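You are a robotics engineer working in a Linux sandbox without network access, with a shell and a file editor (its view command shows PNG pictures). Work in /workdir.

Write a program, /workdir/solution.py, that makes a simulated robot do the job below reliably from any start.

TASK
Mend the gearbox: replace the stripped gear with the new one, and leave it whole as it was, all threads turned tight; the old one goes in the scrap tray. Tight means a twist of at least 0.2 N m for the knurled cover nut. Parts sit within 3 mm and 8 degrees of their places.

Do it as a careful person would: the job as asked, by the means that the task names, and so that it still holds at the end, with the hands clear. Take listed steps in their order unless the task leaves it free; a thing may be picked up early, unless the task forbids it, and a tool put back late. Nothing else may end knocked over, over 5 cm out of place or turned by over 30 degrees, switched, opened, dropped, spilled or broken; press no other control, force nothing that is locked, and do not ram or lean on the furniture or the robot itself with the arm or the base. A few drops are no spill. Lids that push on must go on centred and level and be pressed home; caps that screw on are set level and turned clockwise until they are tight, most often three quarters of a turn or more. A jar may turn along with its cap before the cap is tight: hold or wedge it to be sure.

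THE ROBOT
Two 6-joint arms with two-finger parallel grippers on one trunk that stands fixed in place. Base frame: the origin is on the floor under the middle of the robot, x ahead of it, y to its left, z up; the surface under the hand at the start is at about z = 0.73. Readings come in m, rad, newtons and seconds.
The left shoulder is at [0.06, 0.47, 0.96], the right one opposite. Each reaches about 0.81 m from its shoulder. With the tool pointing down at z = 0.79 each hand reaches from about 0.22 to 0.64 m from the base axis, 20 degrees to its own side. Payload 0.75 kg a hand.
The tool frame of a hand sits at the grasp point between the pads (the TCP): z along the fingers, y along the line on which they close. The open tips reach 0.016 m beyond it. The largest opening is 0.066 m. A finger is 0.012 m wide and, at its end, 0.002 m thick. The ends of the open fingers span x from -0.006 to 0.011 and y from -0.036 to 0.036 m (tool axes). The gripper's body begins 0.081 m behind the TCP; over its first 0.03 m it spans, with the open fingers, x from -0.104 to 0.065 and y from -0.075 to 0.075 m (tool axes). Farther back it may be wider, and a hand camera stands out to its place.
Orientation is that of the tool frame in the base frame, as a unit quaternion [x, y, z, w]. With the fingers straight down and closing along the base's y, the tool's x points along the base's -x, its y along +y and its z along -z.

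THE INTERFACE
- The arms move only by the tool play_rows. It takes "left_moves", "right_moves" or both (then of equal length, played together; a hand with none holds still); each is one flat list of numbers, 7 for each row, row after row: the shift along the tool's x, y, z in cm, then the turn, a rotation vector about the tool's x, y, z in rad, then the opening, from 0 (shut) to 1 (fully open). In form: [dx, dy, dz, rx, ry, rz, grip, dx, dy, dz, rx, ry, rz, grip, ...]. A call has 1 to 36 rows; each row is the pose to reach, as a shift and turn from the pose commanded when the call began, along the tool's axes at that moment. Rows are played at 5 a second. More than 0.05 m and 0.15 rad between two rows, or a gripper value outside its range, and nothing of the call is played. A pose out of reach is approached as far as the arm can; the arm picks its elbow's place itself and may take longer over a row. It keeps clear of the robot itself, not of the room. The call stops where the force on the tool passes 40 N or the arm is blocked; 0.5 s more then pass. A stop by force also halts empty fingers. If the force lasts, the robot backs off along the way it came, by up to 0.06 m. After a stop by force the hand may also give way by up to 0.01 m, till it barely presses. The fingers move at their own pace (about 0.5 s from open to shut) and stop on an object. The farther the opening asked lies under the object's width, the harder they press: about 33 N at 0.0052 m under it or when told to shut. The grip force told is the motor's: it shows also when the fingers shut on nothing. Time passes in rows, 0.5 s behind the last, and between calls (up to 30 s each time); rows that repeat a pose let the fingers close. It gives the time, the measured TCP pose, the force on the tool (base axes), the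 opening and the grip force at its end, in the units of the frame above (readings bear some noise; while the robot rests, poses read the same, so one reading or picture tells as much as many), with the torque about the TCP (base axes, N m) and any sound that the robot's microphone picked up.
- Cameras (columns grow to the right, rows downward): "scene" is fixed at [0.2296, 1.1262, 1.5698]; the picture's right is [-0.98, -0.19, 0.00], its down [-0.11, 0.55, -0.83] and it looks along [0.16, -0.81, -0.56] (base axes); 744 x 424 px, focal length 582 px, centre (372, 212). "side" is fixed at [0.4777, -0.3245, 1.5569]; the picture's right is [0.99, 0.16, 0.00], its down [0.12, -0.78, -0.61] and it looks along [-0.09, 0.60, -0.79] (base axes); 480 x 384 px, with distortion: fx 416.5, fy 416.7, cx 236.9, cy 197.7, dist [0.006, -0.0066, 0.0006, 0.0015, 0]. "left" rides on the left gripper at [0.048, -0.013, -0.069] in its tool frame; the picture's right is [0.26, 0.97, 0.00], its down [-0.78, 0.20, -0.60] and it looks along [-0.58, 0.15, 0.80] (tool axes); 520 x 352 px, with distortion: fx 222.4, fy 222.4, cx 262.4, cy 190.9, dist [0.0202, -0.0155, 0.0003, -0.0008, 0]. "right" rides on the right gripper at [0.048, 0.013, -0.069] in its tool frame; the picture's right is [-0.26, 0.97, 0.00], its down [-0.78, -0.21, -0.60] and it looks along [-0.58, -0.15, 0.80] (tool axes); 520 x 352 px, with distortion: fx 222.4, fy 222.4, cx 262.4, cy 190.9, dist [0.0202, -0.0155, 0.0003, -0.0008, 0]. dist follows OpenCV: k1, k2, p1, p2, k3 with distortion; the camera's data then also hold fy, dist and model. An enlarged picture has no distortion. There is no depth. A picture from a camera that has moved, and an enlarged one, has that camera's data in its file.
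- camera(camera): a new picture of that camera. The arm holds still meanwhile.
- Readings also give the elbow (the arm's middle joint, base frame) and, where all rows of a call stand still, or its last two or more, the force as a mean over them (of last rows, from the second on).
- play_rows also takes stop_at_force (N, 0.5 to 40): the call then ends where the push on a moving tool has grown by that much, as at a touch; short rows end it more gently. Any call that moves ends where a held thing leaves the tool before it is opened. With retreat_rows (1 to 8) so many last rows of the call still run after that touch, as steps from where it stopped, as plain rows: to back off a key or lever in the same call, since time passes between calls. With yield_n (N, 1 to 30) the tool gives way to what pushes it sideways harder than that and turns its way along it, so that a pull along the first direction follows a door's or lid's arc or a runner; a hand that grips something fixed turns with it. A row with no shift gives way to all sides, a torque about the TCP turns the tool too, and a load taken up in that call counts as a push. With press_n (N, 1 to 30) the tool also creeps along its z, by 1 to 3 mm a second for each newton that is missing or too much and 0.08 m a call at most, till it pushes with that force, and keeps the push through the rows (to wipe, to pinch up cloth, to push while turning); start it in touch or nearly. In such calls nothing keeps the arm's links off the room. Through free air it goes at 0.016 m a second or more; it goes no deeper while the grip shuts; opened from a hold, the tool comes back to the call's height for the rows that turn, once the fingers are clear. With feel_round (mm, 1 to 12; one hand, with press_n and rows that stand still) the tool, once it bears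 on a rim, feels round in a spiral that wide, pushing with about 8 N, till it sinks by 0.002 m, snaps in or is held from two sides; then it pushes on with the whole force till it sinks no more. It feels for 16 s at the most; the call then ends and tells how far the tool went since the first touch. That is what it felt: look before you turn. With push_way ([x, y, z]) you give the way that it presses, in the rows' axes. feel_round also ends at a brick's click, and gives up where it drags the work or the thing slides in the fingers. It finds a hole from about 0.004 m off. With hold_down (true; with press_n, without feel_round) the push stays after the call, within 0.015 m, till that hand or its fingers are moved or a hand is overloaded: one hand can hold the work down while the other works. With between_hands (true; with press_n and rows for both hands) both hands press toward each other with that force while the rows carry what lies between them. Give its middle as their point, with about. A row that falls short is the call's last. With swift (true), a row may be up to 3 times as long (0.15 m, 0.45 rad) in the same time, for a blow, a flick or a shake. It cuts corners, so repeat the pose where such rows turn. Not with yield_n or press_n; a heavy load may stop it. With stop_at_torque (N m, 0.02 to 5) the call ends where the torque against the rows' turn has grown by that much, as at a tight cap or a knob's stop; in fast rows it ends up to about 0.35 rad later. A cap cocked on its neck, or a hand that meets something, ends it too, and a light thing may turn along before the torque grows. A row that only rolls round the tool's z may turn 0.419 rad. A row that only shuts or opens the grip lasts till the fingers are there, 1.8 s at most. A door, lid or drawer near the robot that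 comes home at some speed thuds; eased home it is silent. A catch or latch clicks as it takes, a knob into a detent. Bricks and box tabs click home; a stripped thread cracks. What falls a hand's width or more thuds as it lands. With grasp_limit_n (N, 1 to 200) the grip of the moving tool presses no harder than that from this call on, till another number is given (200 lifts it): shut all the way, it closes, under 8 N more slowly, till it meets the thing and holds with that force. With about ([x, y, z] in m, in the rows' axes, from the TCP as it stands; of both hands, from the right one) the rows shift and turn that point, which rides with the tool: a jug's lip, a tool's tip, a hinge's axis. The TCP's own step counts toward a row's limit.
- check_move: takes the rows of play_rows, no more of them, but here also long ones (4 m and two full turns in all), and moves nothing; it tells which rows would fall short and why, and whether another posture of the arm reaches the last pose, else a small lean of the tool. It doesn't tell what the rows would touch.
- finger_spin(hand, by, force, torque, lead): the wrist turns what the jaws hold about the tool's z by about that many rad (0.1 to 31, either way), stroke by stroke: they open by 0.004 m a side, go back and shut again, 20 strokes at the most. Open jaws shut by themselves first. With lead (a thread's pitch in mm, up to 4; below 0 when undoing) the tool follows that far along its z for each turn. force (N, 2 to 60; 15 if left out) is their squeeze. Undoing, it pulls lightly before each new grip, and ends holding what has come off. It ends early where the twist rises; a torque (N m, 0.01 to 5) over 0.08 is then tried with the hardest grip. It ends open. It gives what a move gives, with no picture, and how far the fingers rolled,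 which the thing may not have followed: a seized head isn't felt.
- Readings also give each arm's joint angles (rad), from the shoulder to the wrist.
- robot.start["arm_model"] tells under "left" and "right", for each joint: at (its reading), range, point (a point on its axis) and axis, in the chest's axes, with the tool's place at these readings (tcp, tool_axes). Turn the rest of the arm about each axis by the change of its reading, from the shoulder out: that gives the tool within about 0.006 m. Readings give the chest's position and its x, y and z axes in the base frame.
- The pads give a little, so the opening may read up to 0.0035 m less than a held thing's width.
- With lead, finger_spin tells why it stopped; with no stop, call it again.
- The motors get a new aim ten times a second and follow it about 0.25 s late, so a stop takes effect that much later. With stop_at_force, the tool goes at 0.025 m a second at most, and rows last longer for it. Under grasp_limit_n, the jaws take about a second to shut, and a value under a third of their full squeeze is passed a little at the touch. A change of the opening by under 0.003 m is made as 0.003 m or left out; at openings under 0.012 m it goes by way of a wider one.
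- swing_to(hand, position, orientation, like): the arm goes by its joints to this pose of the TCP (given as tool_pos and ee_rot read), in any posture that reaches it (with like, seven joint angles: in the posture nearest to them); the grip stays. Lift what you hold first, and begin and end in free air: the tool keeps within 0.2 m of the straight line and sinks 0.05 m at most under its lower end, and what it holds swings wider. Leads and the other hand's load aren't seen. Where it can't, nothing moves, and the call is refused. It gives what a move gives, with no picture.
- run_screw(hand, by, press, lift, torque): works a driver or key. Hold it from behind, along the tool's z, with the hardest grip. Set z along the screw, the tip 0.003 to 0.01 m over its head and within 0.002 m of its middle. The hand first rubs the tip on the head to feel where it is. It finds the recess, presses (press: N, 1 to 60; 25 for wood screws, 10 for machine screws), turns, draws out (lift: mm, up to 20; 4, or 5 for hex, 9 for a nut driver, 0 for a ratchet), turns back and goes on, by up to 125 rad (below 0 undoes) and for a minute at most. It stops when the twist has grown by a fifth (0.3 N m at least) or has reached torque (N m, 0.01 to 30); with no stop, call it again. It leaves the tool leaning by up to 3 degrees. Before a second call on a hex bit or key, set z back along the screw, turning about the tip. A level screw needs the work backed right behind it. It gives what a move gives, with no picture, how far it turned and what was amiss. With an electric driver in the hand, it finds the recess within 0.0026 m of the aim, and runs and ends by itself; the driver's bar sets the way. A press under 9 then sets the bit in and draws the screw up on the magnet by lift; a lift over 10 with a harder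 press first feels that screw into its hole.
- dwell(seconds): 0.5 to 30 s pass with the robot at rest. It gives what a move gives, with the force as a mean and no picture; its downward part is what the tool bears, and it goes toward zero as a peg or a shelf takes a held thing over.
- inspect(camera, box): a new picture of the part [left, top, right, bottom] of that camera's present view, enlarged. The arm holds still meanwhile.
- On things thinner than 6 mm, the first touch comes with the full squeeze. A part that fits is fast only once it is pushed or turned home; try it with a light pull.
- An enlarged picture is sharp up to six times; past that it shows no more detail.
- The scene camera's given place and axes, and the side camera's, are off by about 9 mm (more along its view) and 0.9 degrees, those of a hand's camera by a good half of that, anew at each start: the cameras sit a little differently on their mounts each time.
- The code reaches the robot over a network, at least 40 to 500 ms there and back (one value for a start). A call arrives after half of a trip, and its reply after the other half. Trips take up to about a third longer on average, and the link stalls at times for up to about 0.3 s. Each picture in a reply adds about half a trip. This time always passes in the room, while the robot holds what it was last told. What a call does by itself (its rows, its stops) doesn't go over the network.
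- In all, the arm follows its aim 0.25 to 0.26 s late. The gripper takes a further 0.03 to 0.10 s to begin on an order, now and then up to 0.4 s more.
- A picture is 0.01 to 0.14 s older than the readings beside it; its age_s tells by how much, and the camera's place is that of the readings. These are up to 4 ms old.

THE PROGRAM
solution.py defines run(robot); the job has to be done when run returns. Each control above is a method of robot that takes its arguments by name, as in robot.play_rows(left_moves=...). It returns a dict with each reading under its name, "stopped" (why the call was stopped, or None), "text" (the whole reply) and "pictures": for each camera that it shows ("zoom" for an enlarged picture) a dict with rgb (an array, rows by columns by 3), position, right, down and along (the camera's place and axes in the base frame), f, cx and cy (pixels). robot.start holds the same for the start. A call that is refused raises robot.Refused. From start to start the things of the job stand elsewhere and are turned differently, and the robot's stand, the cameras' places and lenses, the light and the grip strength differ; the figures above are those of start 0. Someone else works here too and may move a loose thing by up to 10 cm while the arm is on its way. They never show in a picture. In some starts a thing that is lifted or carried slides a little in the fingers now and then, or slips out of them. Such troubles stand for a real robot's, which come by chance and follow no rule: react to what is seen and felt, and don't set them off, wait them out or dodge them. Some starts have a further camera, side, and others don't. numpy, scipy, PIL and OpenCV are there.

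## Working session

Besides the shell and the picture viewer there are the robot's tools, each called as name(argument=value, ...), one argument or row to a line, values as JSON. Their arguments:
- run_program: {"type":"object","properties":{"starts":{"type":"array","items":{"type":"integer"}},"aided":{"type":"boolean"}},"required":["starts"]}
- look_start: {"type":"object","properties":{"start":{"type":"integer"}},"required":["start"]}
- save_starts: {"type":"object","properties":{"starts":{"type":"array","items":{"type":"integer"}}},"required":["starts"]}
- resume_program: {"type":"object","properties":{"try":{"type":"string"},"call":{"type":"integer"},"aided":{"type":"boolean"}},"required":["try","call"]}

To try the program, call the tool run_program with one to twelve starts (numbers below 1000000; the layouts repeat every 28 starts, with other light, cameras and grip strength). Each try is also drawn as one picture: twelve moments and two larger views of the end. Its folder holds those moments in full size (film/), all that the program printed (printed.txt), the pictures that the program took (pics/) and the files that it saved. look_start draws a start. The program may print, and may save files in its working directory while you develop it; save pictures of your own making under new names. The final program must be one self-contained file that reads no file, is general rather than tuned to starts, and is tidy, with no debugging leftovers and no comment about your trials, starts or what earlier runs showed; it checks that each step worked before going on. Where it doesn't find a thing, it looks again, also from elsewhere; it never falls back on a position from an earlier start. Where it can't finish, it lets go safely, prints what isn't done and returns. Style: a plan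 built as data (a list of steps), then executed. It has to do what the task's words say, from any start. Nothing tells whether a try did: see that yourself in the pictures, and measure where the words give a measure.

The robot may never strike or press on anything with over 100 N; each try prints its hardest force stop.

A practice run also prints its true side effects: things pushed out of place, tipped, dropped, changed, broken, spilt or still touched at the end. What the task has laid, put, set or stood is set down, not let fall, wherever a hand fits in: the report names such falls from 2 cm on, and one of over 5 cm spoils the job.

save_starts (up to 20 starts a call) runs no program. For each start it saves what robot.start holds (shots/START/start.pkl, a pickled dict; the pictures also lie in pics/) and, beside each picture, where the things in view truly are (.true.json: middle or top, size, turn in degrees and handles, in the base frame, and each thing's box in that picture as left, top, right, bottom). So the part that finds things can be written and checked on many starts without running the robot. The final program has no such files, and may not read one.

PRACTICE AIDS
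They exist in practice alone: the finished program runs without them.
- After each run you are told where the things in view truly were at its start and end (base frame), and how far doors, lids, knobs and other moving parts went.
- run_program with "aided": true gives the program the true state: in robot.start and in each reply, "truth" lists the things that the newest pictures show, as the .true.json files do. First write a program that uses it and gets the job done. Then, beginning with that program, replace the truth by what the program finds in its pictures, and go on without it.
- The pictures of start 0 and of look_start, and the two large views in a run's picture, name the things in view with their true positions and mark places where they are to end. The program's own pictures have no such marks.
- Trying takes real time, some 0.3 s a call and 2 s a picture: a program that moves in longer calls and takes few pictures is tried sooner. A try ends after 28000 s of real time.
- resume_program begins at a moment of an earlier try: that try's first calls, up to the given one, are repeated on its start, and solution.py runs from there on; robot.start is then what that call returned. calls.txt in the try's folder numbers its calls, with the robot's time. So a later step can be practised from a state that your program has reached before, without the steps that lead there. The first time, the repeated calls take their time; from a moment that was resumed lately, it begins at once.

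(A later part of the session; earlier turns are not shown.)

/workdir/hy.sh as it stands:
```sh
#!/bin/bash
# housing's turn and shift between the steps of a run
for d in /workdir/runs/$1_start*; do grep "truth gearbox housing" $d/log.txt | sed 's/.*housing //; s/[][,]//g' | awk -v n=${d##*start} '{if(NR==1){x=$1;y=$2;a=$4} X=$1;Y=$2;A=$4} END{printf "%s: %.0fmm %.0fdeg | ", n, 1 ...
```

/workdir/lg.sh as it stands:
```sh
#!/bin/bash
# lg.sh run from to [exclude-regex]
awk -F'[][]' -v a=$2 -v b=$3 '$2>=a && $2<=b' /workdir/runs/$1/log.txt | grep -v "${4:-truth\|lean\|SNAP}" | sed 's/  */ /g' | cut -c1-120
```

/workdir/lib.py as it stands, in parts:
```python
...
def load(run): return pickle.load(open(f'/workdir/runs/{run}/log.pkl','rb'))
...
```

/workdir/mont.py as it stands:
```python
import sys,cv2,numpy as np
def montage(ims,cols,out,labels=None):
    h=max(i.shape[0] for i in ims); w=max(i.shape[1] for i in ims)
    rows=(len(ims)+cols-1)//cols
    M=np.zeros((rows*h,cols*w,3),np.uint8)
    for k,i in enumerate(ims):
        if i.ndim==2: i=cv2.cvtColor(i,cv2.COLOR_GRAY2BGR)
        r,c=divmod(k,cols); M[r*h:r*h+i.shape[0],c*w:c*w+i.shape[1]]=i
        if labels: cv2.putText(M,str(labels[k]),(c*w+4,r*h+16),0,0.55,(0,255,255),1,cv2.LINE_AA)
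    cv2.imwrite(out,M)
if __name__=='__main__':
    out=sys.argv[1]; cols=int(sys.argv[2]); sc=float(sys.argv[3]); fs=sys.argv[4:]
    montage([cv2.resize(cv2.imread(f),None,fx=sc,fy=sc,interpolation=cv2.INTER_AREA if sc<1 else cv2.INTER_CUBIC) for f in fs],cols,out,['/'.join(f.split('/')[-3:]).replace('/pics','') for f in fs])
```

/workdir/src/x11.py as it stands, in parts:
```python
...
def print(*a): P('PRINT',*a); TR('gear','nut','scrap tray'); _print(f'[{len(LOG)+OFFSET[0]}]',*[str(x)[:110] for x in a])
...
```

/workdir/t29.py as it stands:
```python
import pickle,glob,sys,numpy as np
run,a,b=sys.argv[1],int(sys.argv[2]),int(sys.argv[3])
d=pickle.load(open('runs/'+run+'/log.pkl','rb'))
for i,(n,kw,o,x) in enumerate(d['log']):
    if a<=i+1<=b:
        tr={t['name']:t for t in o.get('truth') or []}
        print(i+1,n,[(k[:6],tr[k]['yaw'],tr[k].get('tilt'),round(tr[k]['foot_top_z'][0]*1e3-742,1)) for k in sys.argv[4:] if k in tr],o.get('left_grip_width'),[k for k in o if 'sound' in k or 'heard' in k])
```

run_program(
  starts=[103,120,121,122,123,124,125,126,127,128,129,130],
  aided=true,
)

```text
start 103: the program ran to its end; ended at 624 s after 307 calls; force stops 0; side effects: none; picture: runs/029_start103/film.png
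truly, at the start (base frame, m): gearbox housing middle [0.377, 0.237, 0.783], turned -111.0 degrees; gear cover middle [0.377, 0.237, 0.81], turned -111.0 degrees; motor pinion middle [0.39, 0.271, 0.792], turned -111.0 degrees; new gear middle [0.39, 0.032, 0.755], turned 110.0 degrees; output gear middle [0.364, 0.204, 0.792], turned -111.0 degrees; knurled cover nut middle [0.377, 0.237, 0.821], turned -111.0 degrees; stripped gear middle [0.377, 0.237, 0.792], turned -111.0 degrees; scrap top [0.362, -0.1, 0.746], turned -88.0 degrees; scrap tray middle [0.362, -0.1, 0.753], turned -88.0 degrees; grey project board middle [0.342, 0.149, 0.736], turned -88.0 degrees; servo horn pack middle [0.37, 0.62, 0.738], turned -12.0 degrees; gearbox leaflet middle [0.669, 0.175, 0.863], turned -89.0 degrees; boxed gyro board middle [0.45, 0.685, 0.738], turned -96.0 degrees; brown mailer right inner wall middle [0.297, 0.716, 0.731], turned to 0.0 degrees (shut 90.0, open 0.0)
truly, at the end (base frame, m): gearbox housing middle [0.377, 0.237, 0.783], turned -111.0 degrees; gear cover middle [0.232, 0.058, 0.746], turned 90.0 degrees; motor pinion middle [0.39, 0.271, 0.792], turned -143.0 degrees; new gear middle [0.377, 0.237, 0.792], turned 178.0 degrees; output gear middle [0.364, 0.203, 0.792], turned -123.0 degrees; knurled cover nut middle [0.347, 0.414, 0.749], turned -29.0 degrees; stripped gear middle [0.371, -0.092, 0.759], turned 14.0 degrees; scrap top [0.362, -0.101, 0.746], turned -88.0 degrees; servo horn pack middle [0.37, 0.62, 0.738], turned -12.0 degrees; red plug middle [0.484, -0.56, 0.735], turned 90.0 degrees; grey project board middle [0.342, 0.149, 0.736], turned -88.0 degrees; yellow plug middle [0.476, -0.616, 0.735], turned 90.0 degrees; brown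 mailer right inner wall middle [0.297, 0.716, 0.731], turned to 0.0 degrees (shut 90.0, open 0.0); scrap tray middle [0.362, -0.101, 0.753], turned -88.0 degrees; boxed gyro board middle [0.45, 0.685, 0.738], turned -96.0 degrees
truly, parts that move: brown mailer right inner wall turns from 90 (shut) to 0 (open) degrees: 0 at the start, 0 to 0 on the way, 0 at the end; brown mailer right wall top turns from 90 (shut) to 0 (open) degrees: 0 at the start, 0 to 0 on the way, 0 at the end; brown mailer right outer wall turns from 90 (shut) to 0 (open) degrees: -0 at the start, -0 to -0 on the way, -0 at the end; brown mailer right back ear turns from 90 (shut) to 0 (open) degrees: 0 at the start, 0 to 0 on the way, 0 at the end
[300] Trouble: the cover is not where it was
[305] Trouble: no hand can bring the cover to its place
[305] Trouble: no hand can bring the cover to its place
[305] Trouble: no hand can bring the cover to its place
[305] Trouble: no hand can bring the cover to its place
[305] Trouble: no hand can bring the cover to its place
[305] Trouble: no hand can bring the cover to its place
[305] Trouble: no hand can bring the cover to its place
[305] Gave up (no hand can bring the cover to its place). Not done: fit the cover; fit the nut; turn the nut tight

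start 120: the program ran to its end; ended at 1041 s after 533 calls; force stops 0; side effects: none; picture: runs/029_start120/film.png
truly, at the start (base frame, m): gearbox housing middle [0.334, 0.003, 0.783], turned -84.0 degrees; gear cover middle [0.334, 0.003, 0.81], turned -84.0 degrees; motor pinion middle [0.33, 0.039, 0.792], turned -84.0 degrees; new gear middle [0.422, -0.123, 0.755], turned -111.0 degrees; output gear middle [0.337, -0.033, 0.792], turned -84.0 degrees; knurled cover nut middle [0.334, 0.003, 0.821], turned -84.0 degrees; stripped gear middle [0.334, 0.003, 0.792], turned -84.0 degrees; scrap top [0.389, -0.254, 0.746], turned -92.0 degrees; grey project board middle [0.388, -0.004, 0.736], turned -92.0 degrees; scrap tray middle [0.389, -0.254, 0.753], turned -92.0 degrees; gearbox leaflet middle [0.74, -0.006, 0.863], turned -86.0 degrees
truly, at the end (base frame, m): gearbox housing middle [0.334, 0.002, 0.783], turned -85.0 degrees; gear cover middle [0.334, 0.002, 0.81], turned -85.0 degrees; motor pinion middle [0.331, 0.038, 0.792], turned -84.0 degrees; new gear middle [0.334, 0.002, 0.792], turned -148.0 degrees; output gear middle [0.337, -0.033, 0.792], turned -82.0 degrees; knurled cover nut middle [0.334, 0.002, 0.821], turned 85.0 degrees; stripped gear middle [0.386, -0.253, 0.759], turned -55.0 degrees; scrap top [0.389, -0.254, 0.746], turned -92.0 degrees; servo horn pack middle [0.42, 0.47, 0.738], turned -12.0 degrees; brown mailer right inner wall middle [0.347, 0.566, 0.731], turned to 0.0 degrees (shut 90.0, open 0.0); scrap tray middle [0.389, -0.254, 0.753], turned -92.0 degrees; brown mailer right wall top middle [0.347, 0.6, 0.731], turned to 0.0 degrees (shut 90.0, open 0.0); brown mailer right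 outer wall middle [0.347, 0.635, 0.731], turned to -0.0 degrees (shut 90.0, open 0.0); boxed gyro board middle [0.5, 0.535, 0.738], turned -96.0 degrees; brown mailer right back ear middle [0.433, 0.645, 0.731], turned to 0.0 degrees (shut 90.0, open 0.0)
truly, parts that move: brown mailer right inner wall turns from 90 (shut) to 0 (open) degrees: 0 at the start, 0 to 0 on the way, 0 at the end; brown mailer right wall top turns from 90 (shut) to 0 (open) degrees: 0 at the start, 0 to 0 on the way, 0 at the end; brown mailer right outer wall turns from 90 (shut) to 0 (open) degrees: -0 at the start, -0 to -0 on the way, -0 at the end; brown mailer right front ear turns from 90 (shut) to 0 (open) degrees: -0 at the start, -0 to -0 on the way, -0 at the end; brown mailer right back ear turns from 90 (shut) to 0 (open) degrees: 0 at the start, 0 to 0 on the way, 0 at the end
[533] The gearbox is mended.

start 121: the program ran to its end; ended at 1080 s after 525 calls; force stops 0; side effects: none; picture: runs/029_start121/film.png
truly, at the start (base frame, m): gearbox housing middle [0.382, 0.111, 0.783], turned -44.0 degrees; gear cover middle [0.382, 0.111, 0.81], turned -44.0 degrees; motor pinion middle [0.356, 0.136, 0.792], turned -44.0 degrees; new gear middle [0.365, -0.045, 0.755], turned 47.0 degrees; output gear middle [0.408, 0.086, 0.792], turned -44.0 degrees; knurled cover nut middle [0.382, 0.111, 0.821], turned -44.0 degrees; stripped gear middle [0.382, 0.111, 0.792], turned -44.0 degrees; scrap top [0.431, -0.168, 0.746], turned -90.0 degrees; scrap tray middle [0.431, -0.168, 0.753], turned -90.0 degrees; grey project board middle [0.423, 0.082, 0.736], turned -90.0 degrees; servo horn pack middle [0.47, 0.57, 0.738], turned -12.0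 degrees
truly, at the end (base frame, m): gearbox housing middle [0.382, 0.111, 0.783], turned -44.0 degrees; gear cover middle [0.382, 0.112, 0.81], turned -44.0 degrees; motor pinion middle [0.356, 0.136, 0.792], turned -44.0 degrees; new gear middle [0.382, 0.111, 0.792], turned -58.0 degrees; output gear middle [0.408, 0.086, 0.792], turned -66.0 degrees; knurled cover nut middle [0.382, 0.111, 0.821], turned -155.0 degrees; stripped gear middle [0.431, -0.166, 0.759], turned 7.0 degrees; scrap top [0.431, -0.168, 0.746], turned -90.0 degrees; servo horn pack middle [0.47, 0.57, 0.738], turned -12.0 degrees; scrap tray middle [0.431, -0.168, 0.753], turned -90.0 degrees; brown mailer right inner wall middle [0.397, 0.666, 0.731], turned to 0.0 degrees (shut 90.0, open 0.0); brown mailer right wall top middle [0.397, 0.7, 0.731], turned to 0.0 degrees (shut 90.0, open 0.0)
truly, parts that move: brown mailer right inner wall turns from 90 (shut) to 0 (open) degrees: 0 at the start, 0 to 0 on the way, 0 at the end; brown mailer right wall top turns from 90 (shut) to 0 (open) degrees: 0 at the start, 0 to 0 on the way, 0 at the end; brown mailer right outer wall turns from 90 (shut) to 0 (open) degrees: -0 at the start, -0 to -0 on the way, -0 at the end; brown mailer right back ear turns from 90 (shut) to 0 (open) degrees: 0 at the start, 0 to 0 on the way, 0 at the end; brown mailer right front ear turns from 90 (shut) to 0 (open) degrees: -0 at the start, -0 to -0 on the way, -0 at the end
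[244] Trouble: the stripped gear is not where it was
[525] The gearbox is mended.

start 122: the program ran to its end; ended at 1067 s after 550 calls; force stops 0; side effects: none; picture: runs/029_start122/film.png
truly, at the start (base frame, m): gearbox housing middle [0.41, 0.145, 0.783], turned -133.0 degrees; gear cover middle [0.41, 0.145, 0.81], turned -133.0 degrees; motor pinion middle [0.435, 0.171, 0.792], turned -133.0 degrees; new gear middle [0.312, -0.027, 0.755], turned 74.0 degrees; output gear middle [0.386, 0.118, 0.792], turned -133.0 degrees; knurled cover nut middle [0.41, 0.145, 0.821], turned -133.0 degrees; stripped gear middle [0.41, 0.145, 0.792], turned -133.0 degrees; scrap top [0.321, -0.122, 0.746], turned -93.0 degrees; scrap tray middle [0.321, -0.122, 0.753], turned -93.0 degrees; grey project board middle [0.345, 0.092, 0.736], turned -93.0 degrees; servo horn pack middle [0.37, 0.62, 0.738], turned -12.0 degrees; gearbox leaflet middle [0.684, 0.161, 0.863], turned -99.0 degrees; boxed gyro board middle [0.45, 0.685, 0.738], turned -96.0 degrees
truly, at the end (base frame, m): gearbox housing middle [0.411, 0.144, 0.783], turned -133.0 degrees; gear cover middle [0.411, 0.144, 0.81], turned -133.0 degrees; motor pinion middle [0.436, 0.17, 0.792], turned -133.0 degrees; new gear middle [0.411, 0.143, 0.792], turned 76.0 degrees; output gear middle [0.386, 0.117, 0.792], turned -163.0 degrees; knurled cover nut middle [0.411, 0.144, 0.821], turned -144.0 degrees; stripped gear middle [0.324, -0.117, 0.759], turned -55.0 degrees; scrap top [0.322, -0.122, 0.746], turned -93.0 degrees; servo horn pack middle [0.37, 0.62, 0.738], turned -12.0 degrees; red plug middle [0.484, -0.56, 0.735], turned 90.0 degrees; yellow plug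 middle [0.476, -0.616, 0.735], turned 90.0 degrees; scrap tray middle [0.322, -0.122, 0.753], turned -93.0 degrees; brown mailer right inner wall middle [0.297, 0.716, 0.731], turned to 0.0 degrees (shut 90.0, open 0.0); blue plug middle [0.467, -0.672, 0.735], turned 90.0 degrees; boxed gyro board middle [0.45, 0.685, 0.738], turned -96.0 degrees
truly, parts that move: brown mailer right inner wall turns from 90 (shut) to 0 (open) degrees: 0 at the start, 0 to 0 on the way, 0 at the end; brown mailer right wall top turns from 90 (shut) to 0 (open) degrees: 0 at the start, 0 to 0 on the way, 0 at the end
[550] The gearbox is mended.

start 123: the program ran to its end; ended at 1078 s after 530 calls; force stops 0; side effects: none; picture: runs/029_start123/film.png
truly, at the start (base frame, m): gearbox housing middle [0.353, 0.141, 0.783], turned -133.0 degrees; gear cover middle [0.353, 0.141, 0.81], turned -133.0 degrees; motor pinion middle [0.377, 0.168, 0.792], turned -133.0 degrees; new gear middle [0.35, 0.012, 0.755], turned -140.0 degrees; output gear middle [0.329, 0.115, 0.792], turned -133.0 degrees; knurled cover nut middle [0.353, 0.141, 0.821], turned -133.0 degrees; stripped gear middle [0.353, 0.141, 0.792], turned -133.0 degrees; scrap top [0.332, -0.15, 0.746], turned -89.0 degrees; scrap tray middle [0.332, -0.15, 0.753], turned -89.0 degrees; grey project board middle [0.317, 0.1, 0.736], turned -89.0 degrees; gearbox leaflet middle [0.639, 0.128, 0.863], turned -93.0 degrees; servo horn pack middle [0.37, 0.57, 0.738], turned -12.0 degrees
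truly, at the end (base frame, m): gearbox housing middle [0.353, 0.14, 0.783], turned -133.0 degrees; gear cover middle [0.354, 0.14, 0.81], turned -133.0 degrees; motor pinion middle [0.378, 0.166, 0.792], turned -133.0 degrees; new gear middle [0.354, 0.14, 0.792], turned 152.0 degrees; output gear middle [0.329, 0.114, 0.792], turned 70.0 degrees; knurled cover nut middle [0.353, 0.14, 0.821], turned -171.0 degrees; stripped gear middle [0.328, -0.145, 0.759], turned 159.0 degrees; scrap top [0.332, -0.15, 0.746], turned -89.0 degrees; servo horn pack middle [0.37, 0.57, 0.738], turned -12.0 degrees; brown mailer right inner wall middle [0.297, 0.666, 0.731], turned to 0.0 degrees (shut 90.0, open 0.0); scrap tray middle [0.332, -0.15, 0.753], turned -89.0 degrees; boxed gyro board middle [0.45, 0.635, 0.738], turned -96.0 degrees; red plug middle [0.484, -0.61, 0.735], turned 90.0 degrees; brown mailer right wall top middle [0.297, 0.7, 0.731], turned to 0.0 degrees (shut 90.0, open 0.0); yellow plug middle [0.476, -0.666, 0.735], turned 90.0 degrees; brown mailer right outer wall middle [0.297, 0.735, 0.731], turned to -0.0 degrees (shut 90.0, open 0.0)
truly, parts that move: brown mailer right inner wall turns from 90 (shut) to 0 (open) degrees: 0 at the start, 0 to 0 on the way, 0 at the end; brown mailer right wall top turns from 90 (shut) to 0 (open) degrees: 0 at the start, 0 to 0 on the way, 0 at the end; brown mailer right outer wall turns from 90 (shut) to 0 (open) degrees: -0 at the start, -0 to -0 on the way, -0 at the end; brown mailer right back ear turns from 90 (shut) to 0 (open) degrees: 0 at the start, 0 to 0 on the way, 0 at the end
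[530] The gearbox is mended.

start 124: the program ran to its end; ended at 1147 s after 505 calls; force stops 0; side effects: none; picture: runs/029_start124/film.png
truly, at the start (base frame, m): gearbox housing middle [0.329, 0.242, 0.783], turned -86.0 degrees; gear cover middle [0.329, 0.242, 0.81], turned -86.0 degrees; motor pinion middle [0.327, 0.278, 0.792], turned -86.0 degrees; new gear middle [0.322, 0.055, 0.755], turned -55.0 degrees; output gear middle [0.332, 0.206, 0.792], turned -86.0 degrees; knurled cover nut middle [0.329, 0.242, 0.821], turned -86.0 degrees; stripped gear middle [0.329, 0.242, 0.792], turned -86.0 degrees; scrap top [0.355, -0.079, 0.746], turned -90.0 degrees; scrap tray middle [0.355, -0.079, 0.753], turned -90.0 degrees; grey project board middle [0.343, 0.171, 0.736], turned -90.0 degrees; gearbox leaflet middle [0.641, 0.074, 0.863], turned -93.0 degrees; servo horn pack middle [0.37, 0.62, 0.738], turned -12.0 degrees
truly, at the end (base frame, m): gearbox housing middle [0.331, 0.242, 0.783], turned -86.0 degrees; gear cover middle [0.331, 0.241, 0.81], turned -86.0 degrees; motor pinion middle [0.328, 0.278, 0.792], turned -85.0 degrees; new gear middle [0.331, 0.242, 0.792], turned -39.0 degrees; output gear middle [0.333, 0.205, 0.792], turned -96.0 degrees; knurled cover nut middle [0.331, 0.242, 0.821], turned -93.0 degrees; stripped gear middle [0.352, -0.082, 0.759], turned 33.0 degrees; scrap top [0.355, -0.08, 0.746], turned -90.0 degrees; servo horn pack middle [0.37, 0.62, 0.738], turned -12.0 degrees; red plug middle [0.484, -0.56, 0.735], turned 90.0 degrees; grey project board middle [0.344, 0.17, 0.736], turned -90.0 degrees; yellow plug middle [0.476, -0.616, 0.735], turned 90.0 degrees; brown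 mailer right inner wall middle [0.297, 0.716, 0.731], turned to 0.0 degrees (shut 90.0, open 0.0); boxed gyro board middle [0.45, 0.685, 0.738], turned -96.0 degrees; blue plug middle [0.467, -0.672, 0.735], turned 90.0 degrees
truly, parts that move: brown mailer right inner wall turns from 90 (shut) to 0 (open) degrees: 0 at the start, 0 to 0 on the way, 0 at the end; brown mailer right wall top turns from 90 (shut) to 0 (open) degrees: 0 at the start, 0 to 0 on the way, 0 at the end; brown mailer right outer wall turns from 90 (shut) to 0 (open) degrees: -0 at the start, -0 to -0 on the way, -0 at the end; brown mailer right back ear turns from 90 (shut) to 0 (open) degrees: 0 at the start, 0 to 0 on the way, 0 at the end; brown mailer right lid wing turns from 90 (shut) to 0 (open) degrees: 0 at the start, 0 to 0 on the way, 0 at the end; brown mailer right front ear turns from 90 (shut) to 0 (open) degrees: -0 at the start, -0 to -0 on the way, -0 at the end
[505] The gearbox is mended.

start 125: the program ran to its end; ended at 1088 s after 578 calls; force stops 0; side effects: none; picture: runs/029_start125/film.png
truly, at the start (base frame, m): gearbox housing middle [0.477, 0.078, 0.783], turned -135.0 degrees; gear cover middle [0.477, 0.078, 0.81], turned -135.0 degrees; motor pinion middle [0.502, 0.104, 0.792], turned -135.0 degrees; new gear middle [0.49, -0.046, 0.755], turned 99.0 degrees; output gear middle [0.452, 0.052, 0.792], turned -135.0 degrees; knurled cover nut middle [0.477, 0.078, 0.821], turned -135.0 degrees; stripped gear middle [0.477, 0.078, 0.792], turned -135.0 degrees; scrap top [0.46, -0.164, 0.746], turned -89.0 degrees; scrap tray middle [0.46, -0.164, 0.753], turned -89.0 degrees; grey project board middle [0.446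, 0.086, 0.736], turned -89.0 degrees
truly, at the end (base frame, m): gearbox housing middle [0.477, 0.077, 0.783], turned -135.0 degrees; gear cover middle [0.478, 0.077, 0.81], turned -135.0 degrees; motor pinion middle [0.503, 0.103, 0.792], turned -136.0 degrees; new gear middle [0.477, 0.077, 0.792], turned 166.0 degrees; output gear middle [0.452, 0.052, 0.792], turned -120.0 degrees; knurled cover nut middle [0.477, 0.077, 0.821], turned 166.0 degrees; stripped gear middle [0.46, -0.169, 0.759], turned -173.0 degrees; scrap top [0.46, -0.164, 0.746], turned -89.0 degrees; servo horn pack middle [0.47, 0.57, 0.738], turned -12.0 degrees; brown mailer right inner wall middle [0.397, 0.666, 0.731], turned to 0.0 degrees (shut 90.0, open 0.0); scrap tray middle [0.46, -0.164, 0.753], turned -89.0 degrees; brown mailer right wall top middle [0.397, 0.7, 0.731], turned to 0.0 degrees (shut 90.0, open 0.0)
truly, parts that move: brown mailer right inner wall turns from 90 (shut) to 0 (open) degrees: 0 at the start, 0 to 0 on the way, 0 at the end; brown mailer right wall top turns from 90 (shut) to 0 (open) degrees: 0 at the start, 0 to 0 on the way, 0 at the end; brown mailer right outer wall turns from 90 (shut) to 0 (open) degrees: -0 at the start, -0 to -0 on the way, -0 at the end; brown mailer right back ear turns from 90 (shut) to 0 (open) degrees: 0 at the start, 0 to 0 on the way, 0 at the end
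[578] The gearbox is mended.

start 126: the program ran to its end; ended at 1082 s after 512 calls; force stops 0; side effects: none; picture: runs/029_start126/film.png
truly, at the start (base frame, m): gearbox housing middle [0.34, 0.108, 0.783], turned -65.0 degrees; gear cover middle [0.34, 0.108, 0.81], turned -65.0 degrees; motor pinion middle [0.325, 0.141, 0.792], turned -65.0 degrees; new gear middle [0.456, 0.108, 0.755], turned 137.0 degrees; output gear middle [0.355, 0.076, 0.792], turned -65.0 degrees; knurled cover nut middle [0.34, 0.108, 0.821], turned -65.0 degrees; stripped gear middle [0.34, 0.108, 0.792], turned -65.0 degrees; scrap top [0.364, -0.131, 0.746], turned -101.0 degrees; scrap tray middle [0.364, -0.131, 0.753], turned -101.0 degrees; grey project board middle [0.401, 0.11, 0.736], turned -90.0 degrees
truly, at the end (base frame, m): gearbox housing middle [0.341, 0.108, 0.783], turned -64.0 degrees; gear cover middle [0.341, 0.108, 0.81], turned -65.0 degrees; motor pinion middle [0.325, 0.141, 0.792], turned -64.0 degrees; new gear middle [0.341, 0.109, 0.792], turned -48.0 degrees; output gear middle [0.356, 0.076, 0.792], turned -147.0 degrees; knurled cover nut middle [0.341, 0.108, 0.821], turned -39.0 degrees; stripped gear middle [0.354, -0.123, 0.759], turned -93.0 degrees; scrap top [0.365, -0.132, 0.746], turned -101.0 degrees; servo horn pack middle [0.42, 0.57, 0.738], turned -12.0 degrees; brown mailer right inner wall middle [0.347, 0.666, 0.731], turned to 0.0 degrees (shut 90.0, open 0.0); brown mailer right wall top middle [0.347, 0.7, 0.731], turned to 0.0 degrees (shut 90.0, open 0.0); scrap tray middle [0.365, -0.132, 0.753], turned -101.0 degrees; boxed gyro board middle [0.5, 0.635, 0.738], turned -96.0 degrees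; red plug middle [0.534, -0.61, 0.735], turned 90.0 degrees
truly, parts that move: brown mailer right inner wall turns from 90 (shut) to 0 (open) degrees: 0 at the start, 0 to 0 on the way, 0 at the end; brown mailer right wall top turns from 90 (shut) to 0 (open) degrees: 0 at the start, 0 to 0 on the way, 0 at the end; brown mailer right outer wall turns from 90 (shut) to 0 (open) degrees: -0 at the start, -0 to -0 on the way, -0 at the end; brown mailer right back ear turns from 90 (shut) to 0 (open) degrees: 0 at the start, 0 to 0 on the way, 0 at the end
[512] The gearbox is mended.

start 127: the program ran to its end; ended at 1095 s after 558 calls; force stops 0; side effects: none; picture: runs/029_start127/film.png
truly, at the start (base frame, m): gearbox housing middle [0.418, 0.322, 0.783], turned -38.0 degrees; gear cover middle [0.418, 0.322, 0.81], turned -38.0 degrees; motor pinion middle [0.389, 0.344, 0.792], turned -38.0 degrees; new gear middle [0.472, 0.061, 0.755], turned 117.0 degrees; output gear middle [0.446, 0.3, 0.792], turned -38.0 degrees; knurled cover nut middle [0.418, 0.322, 0.821], turned -38.0 degrees; stripped gear middle [0.418, 0.322, 0.792], turned -38.0 degrees; scrap top [0.447, -0.044, 0.746], turned -88.0 degrees; scrap tray middle [0.447, -0.044, 0.753], turned -88.0 degrees; grey project board middle [0.428, 0.205, 0.736], turned -88.0 degrees; servo horn pack middle [0.47, 0.62, 0.738], turned -12.0 degrees
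truly, at the end (base frame, m): gearbox housing middle [0.421, 0.328, 0.783], turned -39.0 degrees; gear cover middle [0.422, 0.328, 0.81], turned -39.0 degrees; motor pinion middle [0.393, 0.35, 0.792], turned -39.0 degrees; new gear middle [0.421, 0.327, 0.792], turned -113.0 degrees; output gear middle [0.45, 0.305, 0.792], turned -47.0 degrees; knurled cover nut middle [0.421, 0.328, 0.821], turned 6.0 degrees; stripped gear middle [0.446, -0.047, 0.759], turned -141.0 degrees; scrap top [0.448, -0.045, 0.746], turned -88.0 degrees; grey project board middle [0.429, 0.205, 0.736], turned -88.0 degrees; servo horn pack middle [0.47, 0.62, 0.738], turned -12.0 degrees; brown mailer right inner wall middle [0.397, 0.716, 0.731], turned to 0.0 degrees (shut 90.0, open 0.0)
truly, parts that move: brown mailer right inner wall turns from 90 (shut) to 0 (open) degrees: 0 at the start, 0 to 0 on the way, 0 at the end; brown mailer right wall top turns from 90 (shut) to 0 (open) degrees: 0 at the start, 0 to 0 on the way, 0 at the end; brown mailer right outer wall turns from 90 (shut) to 0 (open) degrees: -0 at the start, -0 to -0 on the way, -0 at the end; brown mailer right back ear turns from 90 (shut) to 0 (open) degrees: 0 at the start, 0 to 0 on the way, 0 at the end; brown mailer right front ear turns from 90 (shut) to 0 (open) degrees: -0 at the start, -0 to -0 on the way, -0 at the end; brown mailer right lid wing turns from 90 (shut) to 0 (open) degrees: 0 at the start, 0 to 0 on the way, 0 at the end
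[510] Trouble: the nut is not where it was
[558] The gearbox is mended.

start 128: the program ran to its end; ended at 1080 s after 547 calls; force stops 0; side effects: none; picture: runs/029_start128/film.png
truly, at the start (base frame, m): gearbox housing middle [0.357, -0.054, 0.783], turned -140.0 degrees; gear cover middle [0.357, -0.054, 0.81], turned -140.0 degrees; motor pinion middle [0.385, -0.031, 0.792], turned -140.0 degrees; new gear middle [0.438, -0.209, 0.755], turned 12.0 degrees; output gear middle [0.33, -0.078, 0.792], turned -140.0 degrees; knurled cover nut middle [0.357, -0.054, 0.821], turned -140.0 degrees; stripped gear middle [0.357, -0.054, 0.792], turned -140.0 degrees; scrap top [0.411, -0.317, 0.746], turned -91.0 degrees; grey project board middle [0.406, -0.067, 0.736], turned -91.0 degrees; scrap tray middle [0.411, -0.317, 0.753], turned -91.0 degrees; gearbox leaflet middle [0.721, 0.046, 0.863], turned -100.0 degrees
truly, at the end (base frame, m): gearbox housing middle [0.358, -0.052, 0.783], turned -139.0 degrees; gear cover middle [0.358, -0.053, 0.81], turned -139.0 degrees; motor pinion middle [0.385, -0.029, 0.792], turned -139.0 degrees; new gear middle [0.358, -0.052, 0.792], turned 117.0 degrees; output gear middle [0.331, -0.076, 0.792], turned -117.0 degrees; knurled cover nut middle [0.358, -0.052, 0.821], turned -150.0 degrees; stripped gear middle [0.398, -0.307, 0.759], turned 128.0 degrees; scrap top [0.412, -0.316, 0.746], turned -91.0 degrees; scrap tray middle [0.412, -0.316, 0.753], turned -91.0 degrees; servo horn pack middle [0.42, 0.47, 0.738], turned -12.0 degrees; brown mailer right inner wall middle [0.347, 0.566, 0.731], turned to 0.0 degrees (shut 90.0, open 0.0); brown mailer right wall top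 middle [0.347, 0.6, 0.731], turned to 0.0 degrees (shut 90.0, open 0.0); brown mailer right outer wall middle [0.347, 0.635, 0.731], turned to -0.0 degrees (shut 90.0, open 0.0); brown mailer right front ear middle [0.26, 0.645, 0.731], turned to -0.0 degrees (shut 90.0, open 0.0); boxed gyro board middle [0.5, 0.535, 0.738], turned -96.0 degrees; brown mailer right back ear middle [0.434, 0.645, 0.731], turned to 0.0 degrees (shut 90.0, open 0.0)
truly, parts that move: brown mailer right inner wall turns from 90 (shut) to 0 (open) degrees: 0 at the start, 0 to 0 on the way, 0 at the end; brown mailer right wall top turns from 90 (shut) to 0 (open) degrees: 0 at the start, 0 to 0 on the way, 0 at the end; brown mailer right outer wall turns from 90 (shut) to 0 (open) degrees: -0 at the start, -0 to -0 on the way, -0 at the end; brown mailer right front ear turns from 90 (shut) to 0 (open) degrees: -0 at the start, -0 to -0 on the way, -0 at the end; brown mailer right back ear turns from 90 (shut) to 0 (open) degrees: 0 at the start, 0 to 0 on the way, 0 at the end
[547] The gearbox is mended.

start 129: the program ran to its end; ended at 1176 s after 556 calls; force stops 0; side effects: none; picture: runs/029_start129/film.png
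truly, at the start (base frame, m): gearbox housing middle [0.449, 0.092, 0.783], turned -121.0 degrees; gear cover middle [0.449, 0.092, 0.81], turned -121.0 degrees; motor pinion middle [0.467, 0.123, 0.792], turned -121.0 degrees; new gear middle [0.354, -0.044, 0.755], turned -86.0 degrees; output gear middle [0.43, 0.061, 0.792], turned -121.0 degrees; knurled cover nut middle [0.449, 0.092, 0.821], turned -121.0 degrees; stripped gear middle [0.449, 0.092, 0.792], turned -121.0 degrees; scrap top [0.416, -0.145, 0.746], turned -86.0 degrees; scrap tray middle [0.416, -0.145, 0.753], turned -86.0 degrees; grey project board middle [0.388, 0.104, 0.736], turned -86.0 degrees; gearbox leaflet middle [0.744, -0.041, 0.863], turned -103.0 degrees; servo horn pack middle [0.42, 0.52, 0.738], turned -12.0 degrees
truly, at the end (base frame, m): gearbox housing middle [0.448, 0.092, 0.783], turned -122.0 degrees; gear cover middle [0.449, 0.092, 0.81], turned -122.0 degrees; motor pinion middle [0.468, 0.122, 0.792], turned -122.0 degrees; new gear middle [0.449, 0.092, 0.792], turned -1.0 degrees; output gear middle [0.43, 0.061, 0.792], turned -137.0 degrees; knurled cover nut middle [0.448, 0.092, 0.821], turned -144.0 degrees; stripped gear middle [0.417, -0.146, 0.759], turned 103.0 degrees; scrap top [0.417, -0.145, 0.746], turned -86.0 degrees; servo horn pack middle [0.42, 0.52, 0.738], turned -12.0 degrees; brown mailer right inner wall middle [0.347, 0.616, 0.731], turned to 0.0 degrees (shut 90.0, open 0.0); brown mailer right wall top middle [0.347, 0.65, 0.731], turned to 0.0 degrees (shut 90.0, open 0.0); boxed gyro board middle [0.5, 0.585, 0.738], turned -96.0 degrees; brown mailer right outer wall middle [0.347, 0.685, 0.731], turned to -0.0 degrees (shut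 90.0, open 0.0); scrap tray middle [0.417, -0.145, 0.753], turned -86.0 degrees; brown mailer right back ear middle [0.434, 0.695, 0.731], turned to 0.0 degrees (shut 90.0, open 0.0)
truly, parts that move: brown mailer right inner wall turns from 90 (shut) to 0 (open) degrees: 0 at the start, 0 to 0 on the way, 0 at the end; brown mailer right wall top turns from 90 (shut) to 0 (open) degrees: 0 at the start, 0 to 0 on the way, 0 at the end; brown mailer right outer wall turns from 90 (shut) to 0 (open) degrees: -0 at the start, -0 to -0 on the way, -0 at the end; brown mailer right back ear turns from 90 (shut) to 0 (open) degrees: 0 at the start, 0 to 0 on the way, 0 at the end; brown mailer right lid wing turns from 90 (shut) to 0 (open) degrees: 0 at the start, 0 to 0 on the way, 0 at the end
[250] Trouble: the new gear is not where it was
[556] The gearbox is mended.

start 130: the program ran to its end; ended at 1195 s after 532 calls; force stops 0; side effects: none; picture: runs/029_start130/film.png
truly, at the start (base frame, m): gearbox housing middle [0.421, 0.267, 0.783], turned -128.0 degrees; gear cover middle [0.421, 0.267, 0.81], turned -128.0 degrees; motor pinion middle [0.443, 0.295, 0.792], turned -128.0 degrees; new gear middle [0.449, 0.06, 0.755], turned 15.0 degrees; output gear middle [0.398, 0.239, 0.792], turned -128.0 degrees; knurled cover nut middle [0.421, 0.267, 0.821], turned -128.0 degrees; stripped gear middle [0.421, 0.267, 0.792], turned -128.0 degrees; scrap top [0.354, 0.038, 0.746], turned -3.0 degrees; scrap tray middle [0.354, 0.038, 0.753], turned -3.0 degrees; grey project board middle [0.385, 0.164, 0.736], turned -92.0 degrees; servo horn pack middle [0.42, 0.62, 0.738], turned -12.0 degrees; brown mailer right inner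 wall middle [0.347, 0.716, 0.731], turned to 0.0 degrees (shut 90.0, open 0.0); boxed gyro board middle [0.5, 0.685, 0.738], turned -96.0 degrees; brown mailer right wall top middle [0.347, 0.75, 0.731], turned to 0.0 degrees (shut 90.0, open 0.0); brown mailer right outer wall middle [0.347, 0.785, 0.731], turned to -0.0 degrees (shut 90.0, open 0.0); brown mailer right front ear middle [0.26, 0.795, 0.731], turned to -0.0 degrees (shut 90.0, open 0.0)
truly, at the end (base frame, m): gearbox housing middle [0.422, 0.266, 0.783], turned -129.0 degrees; gear cover middle [0.423, 0.266, 0.81], turned -129.0 degrees; motor pinion middle [0.445, 0.294, 0.792], turned -130.0 degrees; new gear middle [0.422, 0.266, 0.792], turned 53.0 degrees; output gear middle [0.4, 0.238, 0.792], turned -145.0 degrees; knurled cover nut middle [0.422, 0.266, 0.821], turned -162.0 degrees; stripped gear middle [0.357, 0.036, 0.759], turned -145.0 degrees; scrap top [0.354, 0.038, 0.746], turned -3.0 degrees; servo horn pack middle [0.42, 0.62, 0.738], turned -12.0 degrees; grey project board middle [0.386, 0.164, 0.736], turned -92.0 degrees; red plug middle [0.534, -0.56, 0.735], turned 90.0 degrees; yellow plug middle [0.526, -0.616, 0.735], turned 90.0 degrees; brown mailer right inner wall middle [0.347, 0.716, 0.731], turned to 0.0 degrees (shut 90.0, open 0.0)
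truly, parts that move: brown mailer right inner wall turns from 90 (shut) to 0 (open) degrees: 0 at the start, 0 to 0 on the way, 0 at the end; brown mailer right wall top turns from 90 (shut) to 0 (open) degrees: 0 at the start, 0 to 0 on the way, 0 at the end; brown mailer right outer wall turns from 90 (shut) to 0 (open) degrees: -0 at the start, -0 to -0 on the way, -0 at the end; brown mailer right front ear turns from 90 (shut) to 0 (open) degrees: -0 at the start, -0 to -0 on the way, -0 at the end; brown mailer right back ear turns from 90 (shut) to 0 (open) degrees: 0 at the start, 0 to 0 on the way, 0 at the end
[532] The gearbox is mended.
```

```bash
cd /workdir && ./lg.sh 029_start127 478 512 | cut -c1-100; ./hy.sh 027; ./hy.sh 029; python3 t29.py 029_start127 470 512 housing | cut -c1-110 | uniq -f1 | tail -12
```

```text
[480] fit nut q=0.92 [419. 320.1 815.5] yaw 48.0 tilt 0.2
[481] settled [-0.2 -0.6 0.1]
[482] closed 24.8 at [ 0.6 -0.2 22.2] tiltxy [ 0.1 -0. ]
[484] twist 5.1 tz 0.05 bear () push 6.9 roll -2.56 gap 24.8
[487] fit nut q=0.90 [418.3 320.2 814.7] yaw 57.3 tilt 0.2
[488] twist 0.045 tz 0.04 bear (0,) push -0.8 roll 0.55 gap 36.7
[489] twist 0.045 tz 0.09 bear (0,) push -1.9 roll 0.51 gap 36.7
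[490] twist 0.045 tz 0.01 bear (0,) push -0.4 roll 0.46 gap 36.7
[491] twist 0.045 tz 0.01 bear (0,) push -1.3 roll 0.42 gap 36.7
[493] settled [-0.4 -0.3 -0.1]
[494] closed 24.5 at [ 3.1 0. 21.9] tiltxy [0.1 0. ]
[495] twist 0.045 tz 0.07 bear (2.5,) push 1.9 roll 0.36 gap 24.5
[496] twist 0.045 tz 0.07 bear (4.0,) push 7.4 roll 0.32 gap 24.5
[497] twist 0.045 tz 0.04 bear (4.0,) push 8.7 roll 0.27 gap 24.5
[498] twist 0.045 tz 0.04 bear (4.0,) push 9.0 roll 0.23 gap 24.5
[499] twist 0.045 tz 0.04 bear (4.0,) push 9.2 roll 0.19 gap 24.5
[500] twist 0.045 tz 0.03 bear (4.0,) push 3.5 roll 0.14 gap 24.5
[500] felt 0.04 [ 0.03 0.03 0. 0. 0. -0.01]
[503] fit nut q=0.90 [418.9 320. 814.6] yaw 57.3 tilt 0.2
[504] settled [ 0.4 -0.2 0.4]
[505] closed 24.8 at [ 1. 0.2 22.5] tiltxy [ 0.1 -0.1]
[507] !! {'stopped': 'stopped in row 35 (left hand): the torque grew by the amount asked; the comman
[507] twist 5.1 tz -0.08 bear () push 0.1 roll -2.36 gap 16.2
[510] fit nut q=0.13 [419.1 323.6 814.4] yaw 63.1 tilt 0.0
[510] PRINT Trouble: the nut is not where it was
102: 0mm 0deg | 103: 1mm -1deg | 104: 1mm 0deg | 105: 2mm -1deg | 106: 2mm -1deg | 107: 1mm 0deg | 108: 0mm -1deg | 109: 1mm -1deg | 110: 0mm 0deg | 111: 0mm 0deg | 93: 2mm 2deg | 96: 1mm 0deg | 
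103: 0mm 0deg | 120: 1mm -1deg | 121: 0mm 0deg | 122: 1mm 0deg | 123: 1mm 0deg | 124: 2mm 0deg | 125: 1mm 0deg | 126: 1mm 1deg | 127: 7mm -1deg | 128: 2mm 1deg | 129: 1mm -1deg | 130: 1mm -1deg | 
488 play_rows [] 0.0367 []
494 play_rows [] 0.0245 []
501 play_rows [] 0.0374 []
503 inspect [] None []
504 play_rows [] 0.0374 []
505 play_rows [] 0.0248 []
507 play_rows [] 0.0162 []
508 play_rows [] 0.0374 []
509 play_rows [] 0.0364 []
510 inspect [] None []
511 play_rows [] 0.0644 []
512 play_rows [] 0.0659 []
```

```bash
cd /workdir && python3 mont.py v/a.png 3 0.6 runs/029_start127/fit_503_nut.jpg runs/029_start127/fit_510_nut.jpg $(ls runs/029_start127/fit_51[2-9]*.jpg | head -1); python3 - <<'E'
import pickle,numpy as np
d=pickle.load(open('runs/029_start127/log.pkl','rb'))
for i in range(502,510):
    n,kw,o,x=d['log'][i]
    t={u['name']:u for u in o.get('truth') or []}
    print(i+1,n,o.get('left_tool_pos'),o.get('left_force'),o.get('left_ft_torque'),o.get('left_grip_width'),[(t[k]['centre'],t[k]['yaw']) for k in ('knurled cover nut',) if k in t])
E
./lg.sh 029_start127 512 558 | grep "felt\|fit nut\|twist 5"; grep -h "twist 5.1" runs/02[2367]_start*/log.txt runs/029*/log.txt | sed 's/.*gap //' | awk '{c[int($1)]++} END{for(k in c) printf "%s:%d ",k,c[k]; print ""}'
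```

```text
503 inspect None None None None [([0.418, 0.322, 0.821], 177.0)]
504 play_rows [0.4182, 0.321, 0.8361] [5.0, -2.2, -0.7] [0.07, 0.18, 0.0] 0.0374 [([0.418, 0.322, 0.821], 177.0)]
505 play_rows [0.4179, 0.3213, 0.8362] [-3.9, 3.0, -0.6] [-0.16, -0.27, -0.03] 0.0248 [([0.418, 0.322, 0.821], 177.0)]
506 play_rows [0.4198, 0.3199, 0.8356] [-6.6, 2.2, 2.7] [-0.23, 0.01, 0.21] 0.0248 [([0.418, 0.322, 0.821], 32.0)]
507 play_rows [0.4043, 0.3176, 0.8359] [-1.5, 1.0, 0.1] [0.17, 0.07, -0.08] 0.0162 [([0.421, 0.325, 0.821], 5.0)]
508 play_rows [0.405, 0.3169, 0.8358] [1.3, -0.8, 0.4] [0.07, 0.21, 0.01] 0.0374 [([0.421, 0.325, 0.821], 5.0)]
509 play_rows [0.4212, 0.311, 0.8528] [10.3, -3.6, 15.8] [0.38, 0.19, -0.34] 0.0364 [([0.402, 0.343, 0.836], 8.0)]
510 inspect None None None None [([0.402, 0.343, 0.836], 8.0)]
[524] fit nut q=0.95 [422.3 326.5 814.2] yaw 67.2 tilt 0.7
[528] fit nut q=0.93 [421.9 326.7 814.2] yaw 67.3 tilt 0.2
[531] twist 5.1 tz -0.08 bear () push -0.4 roll 2.38 gap 24.1
[534] fit nut q=0.91 [421.4 326.2 814.4] yaw 81.9 tilt 0.3
[549] felt -0.02 [0.14 0.22 0.16 0.17 0.29 0.38 0.47]
[556] fit nut q=0.94 [422.1 326.6 814.3] yaw 81.2 tilt 0.7
16:1 23:1 24:213 25:211 
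```

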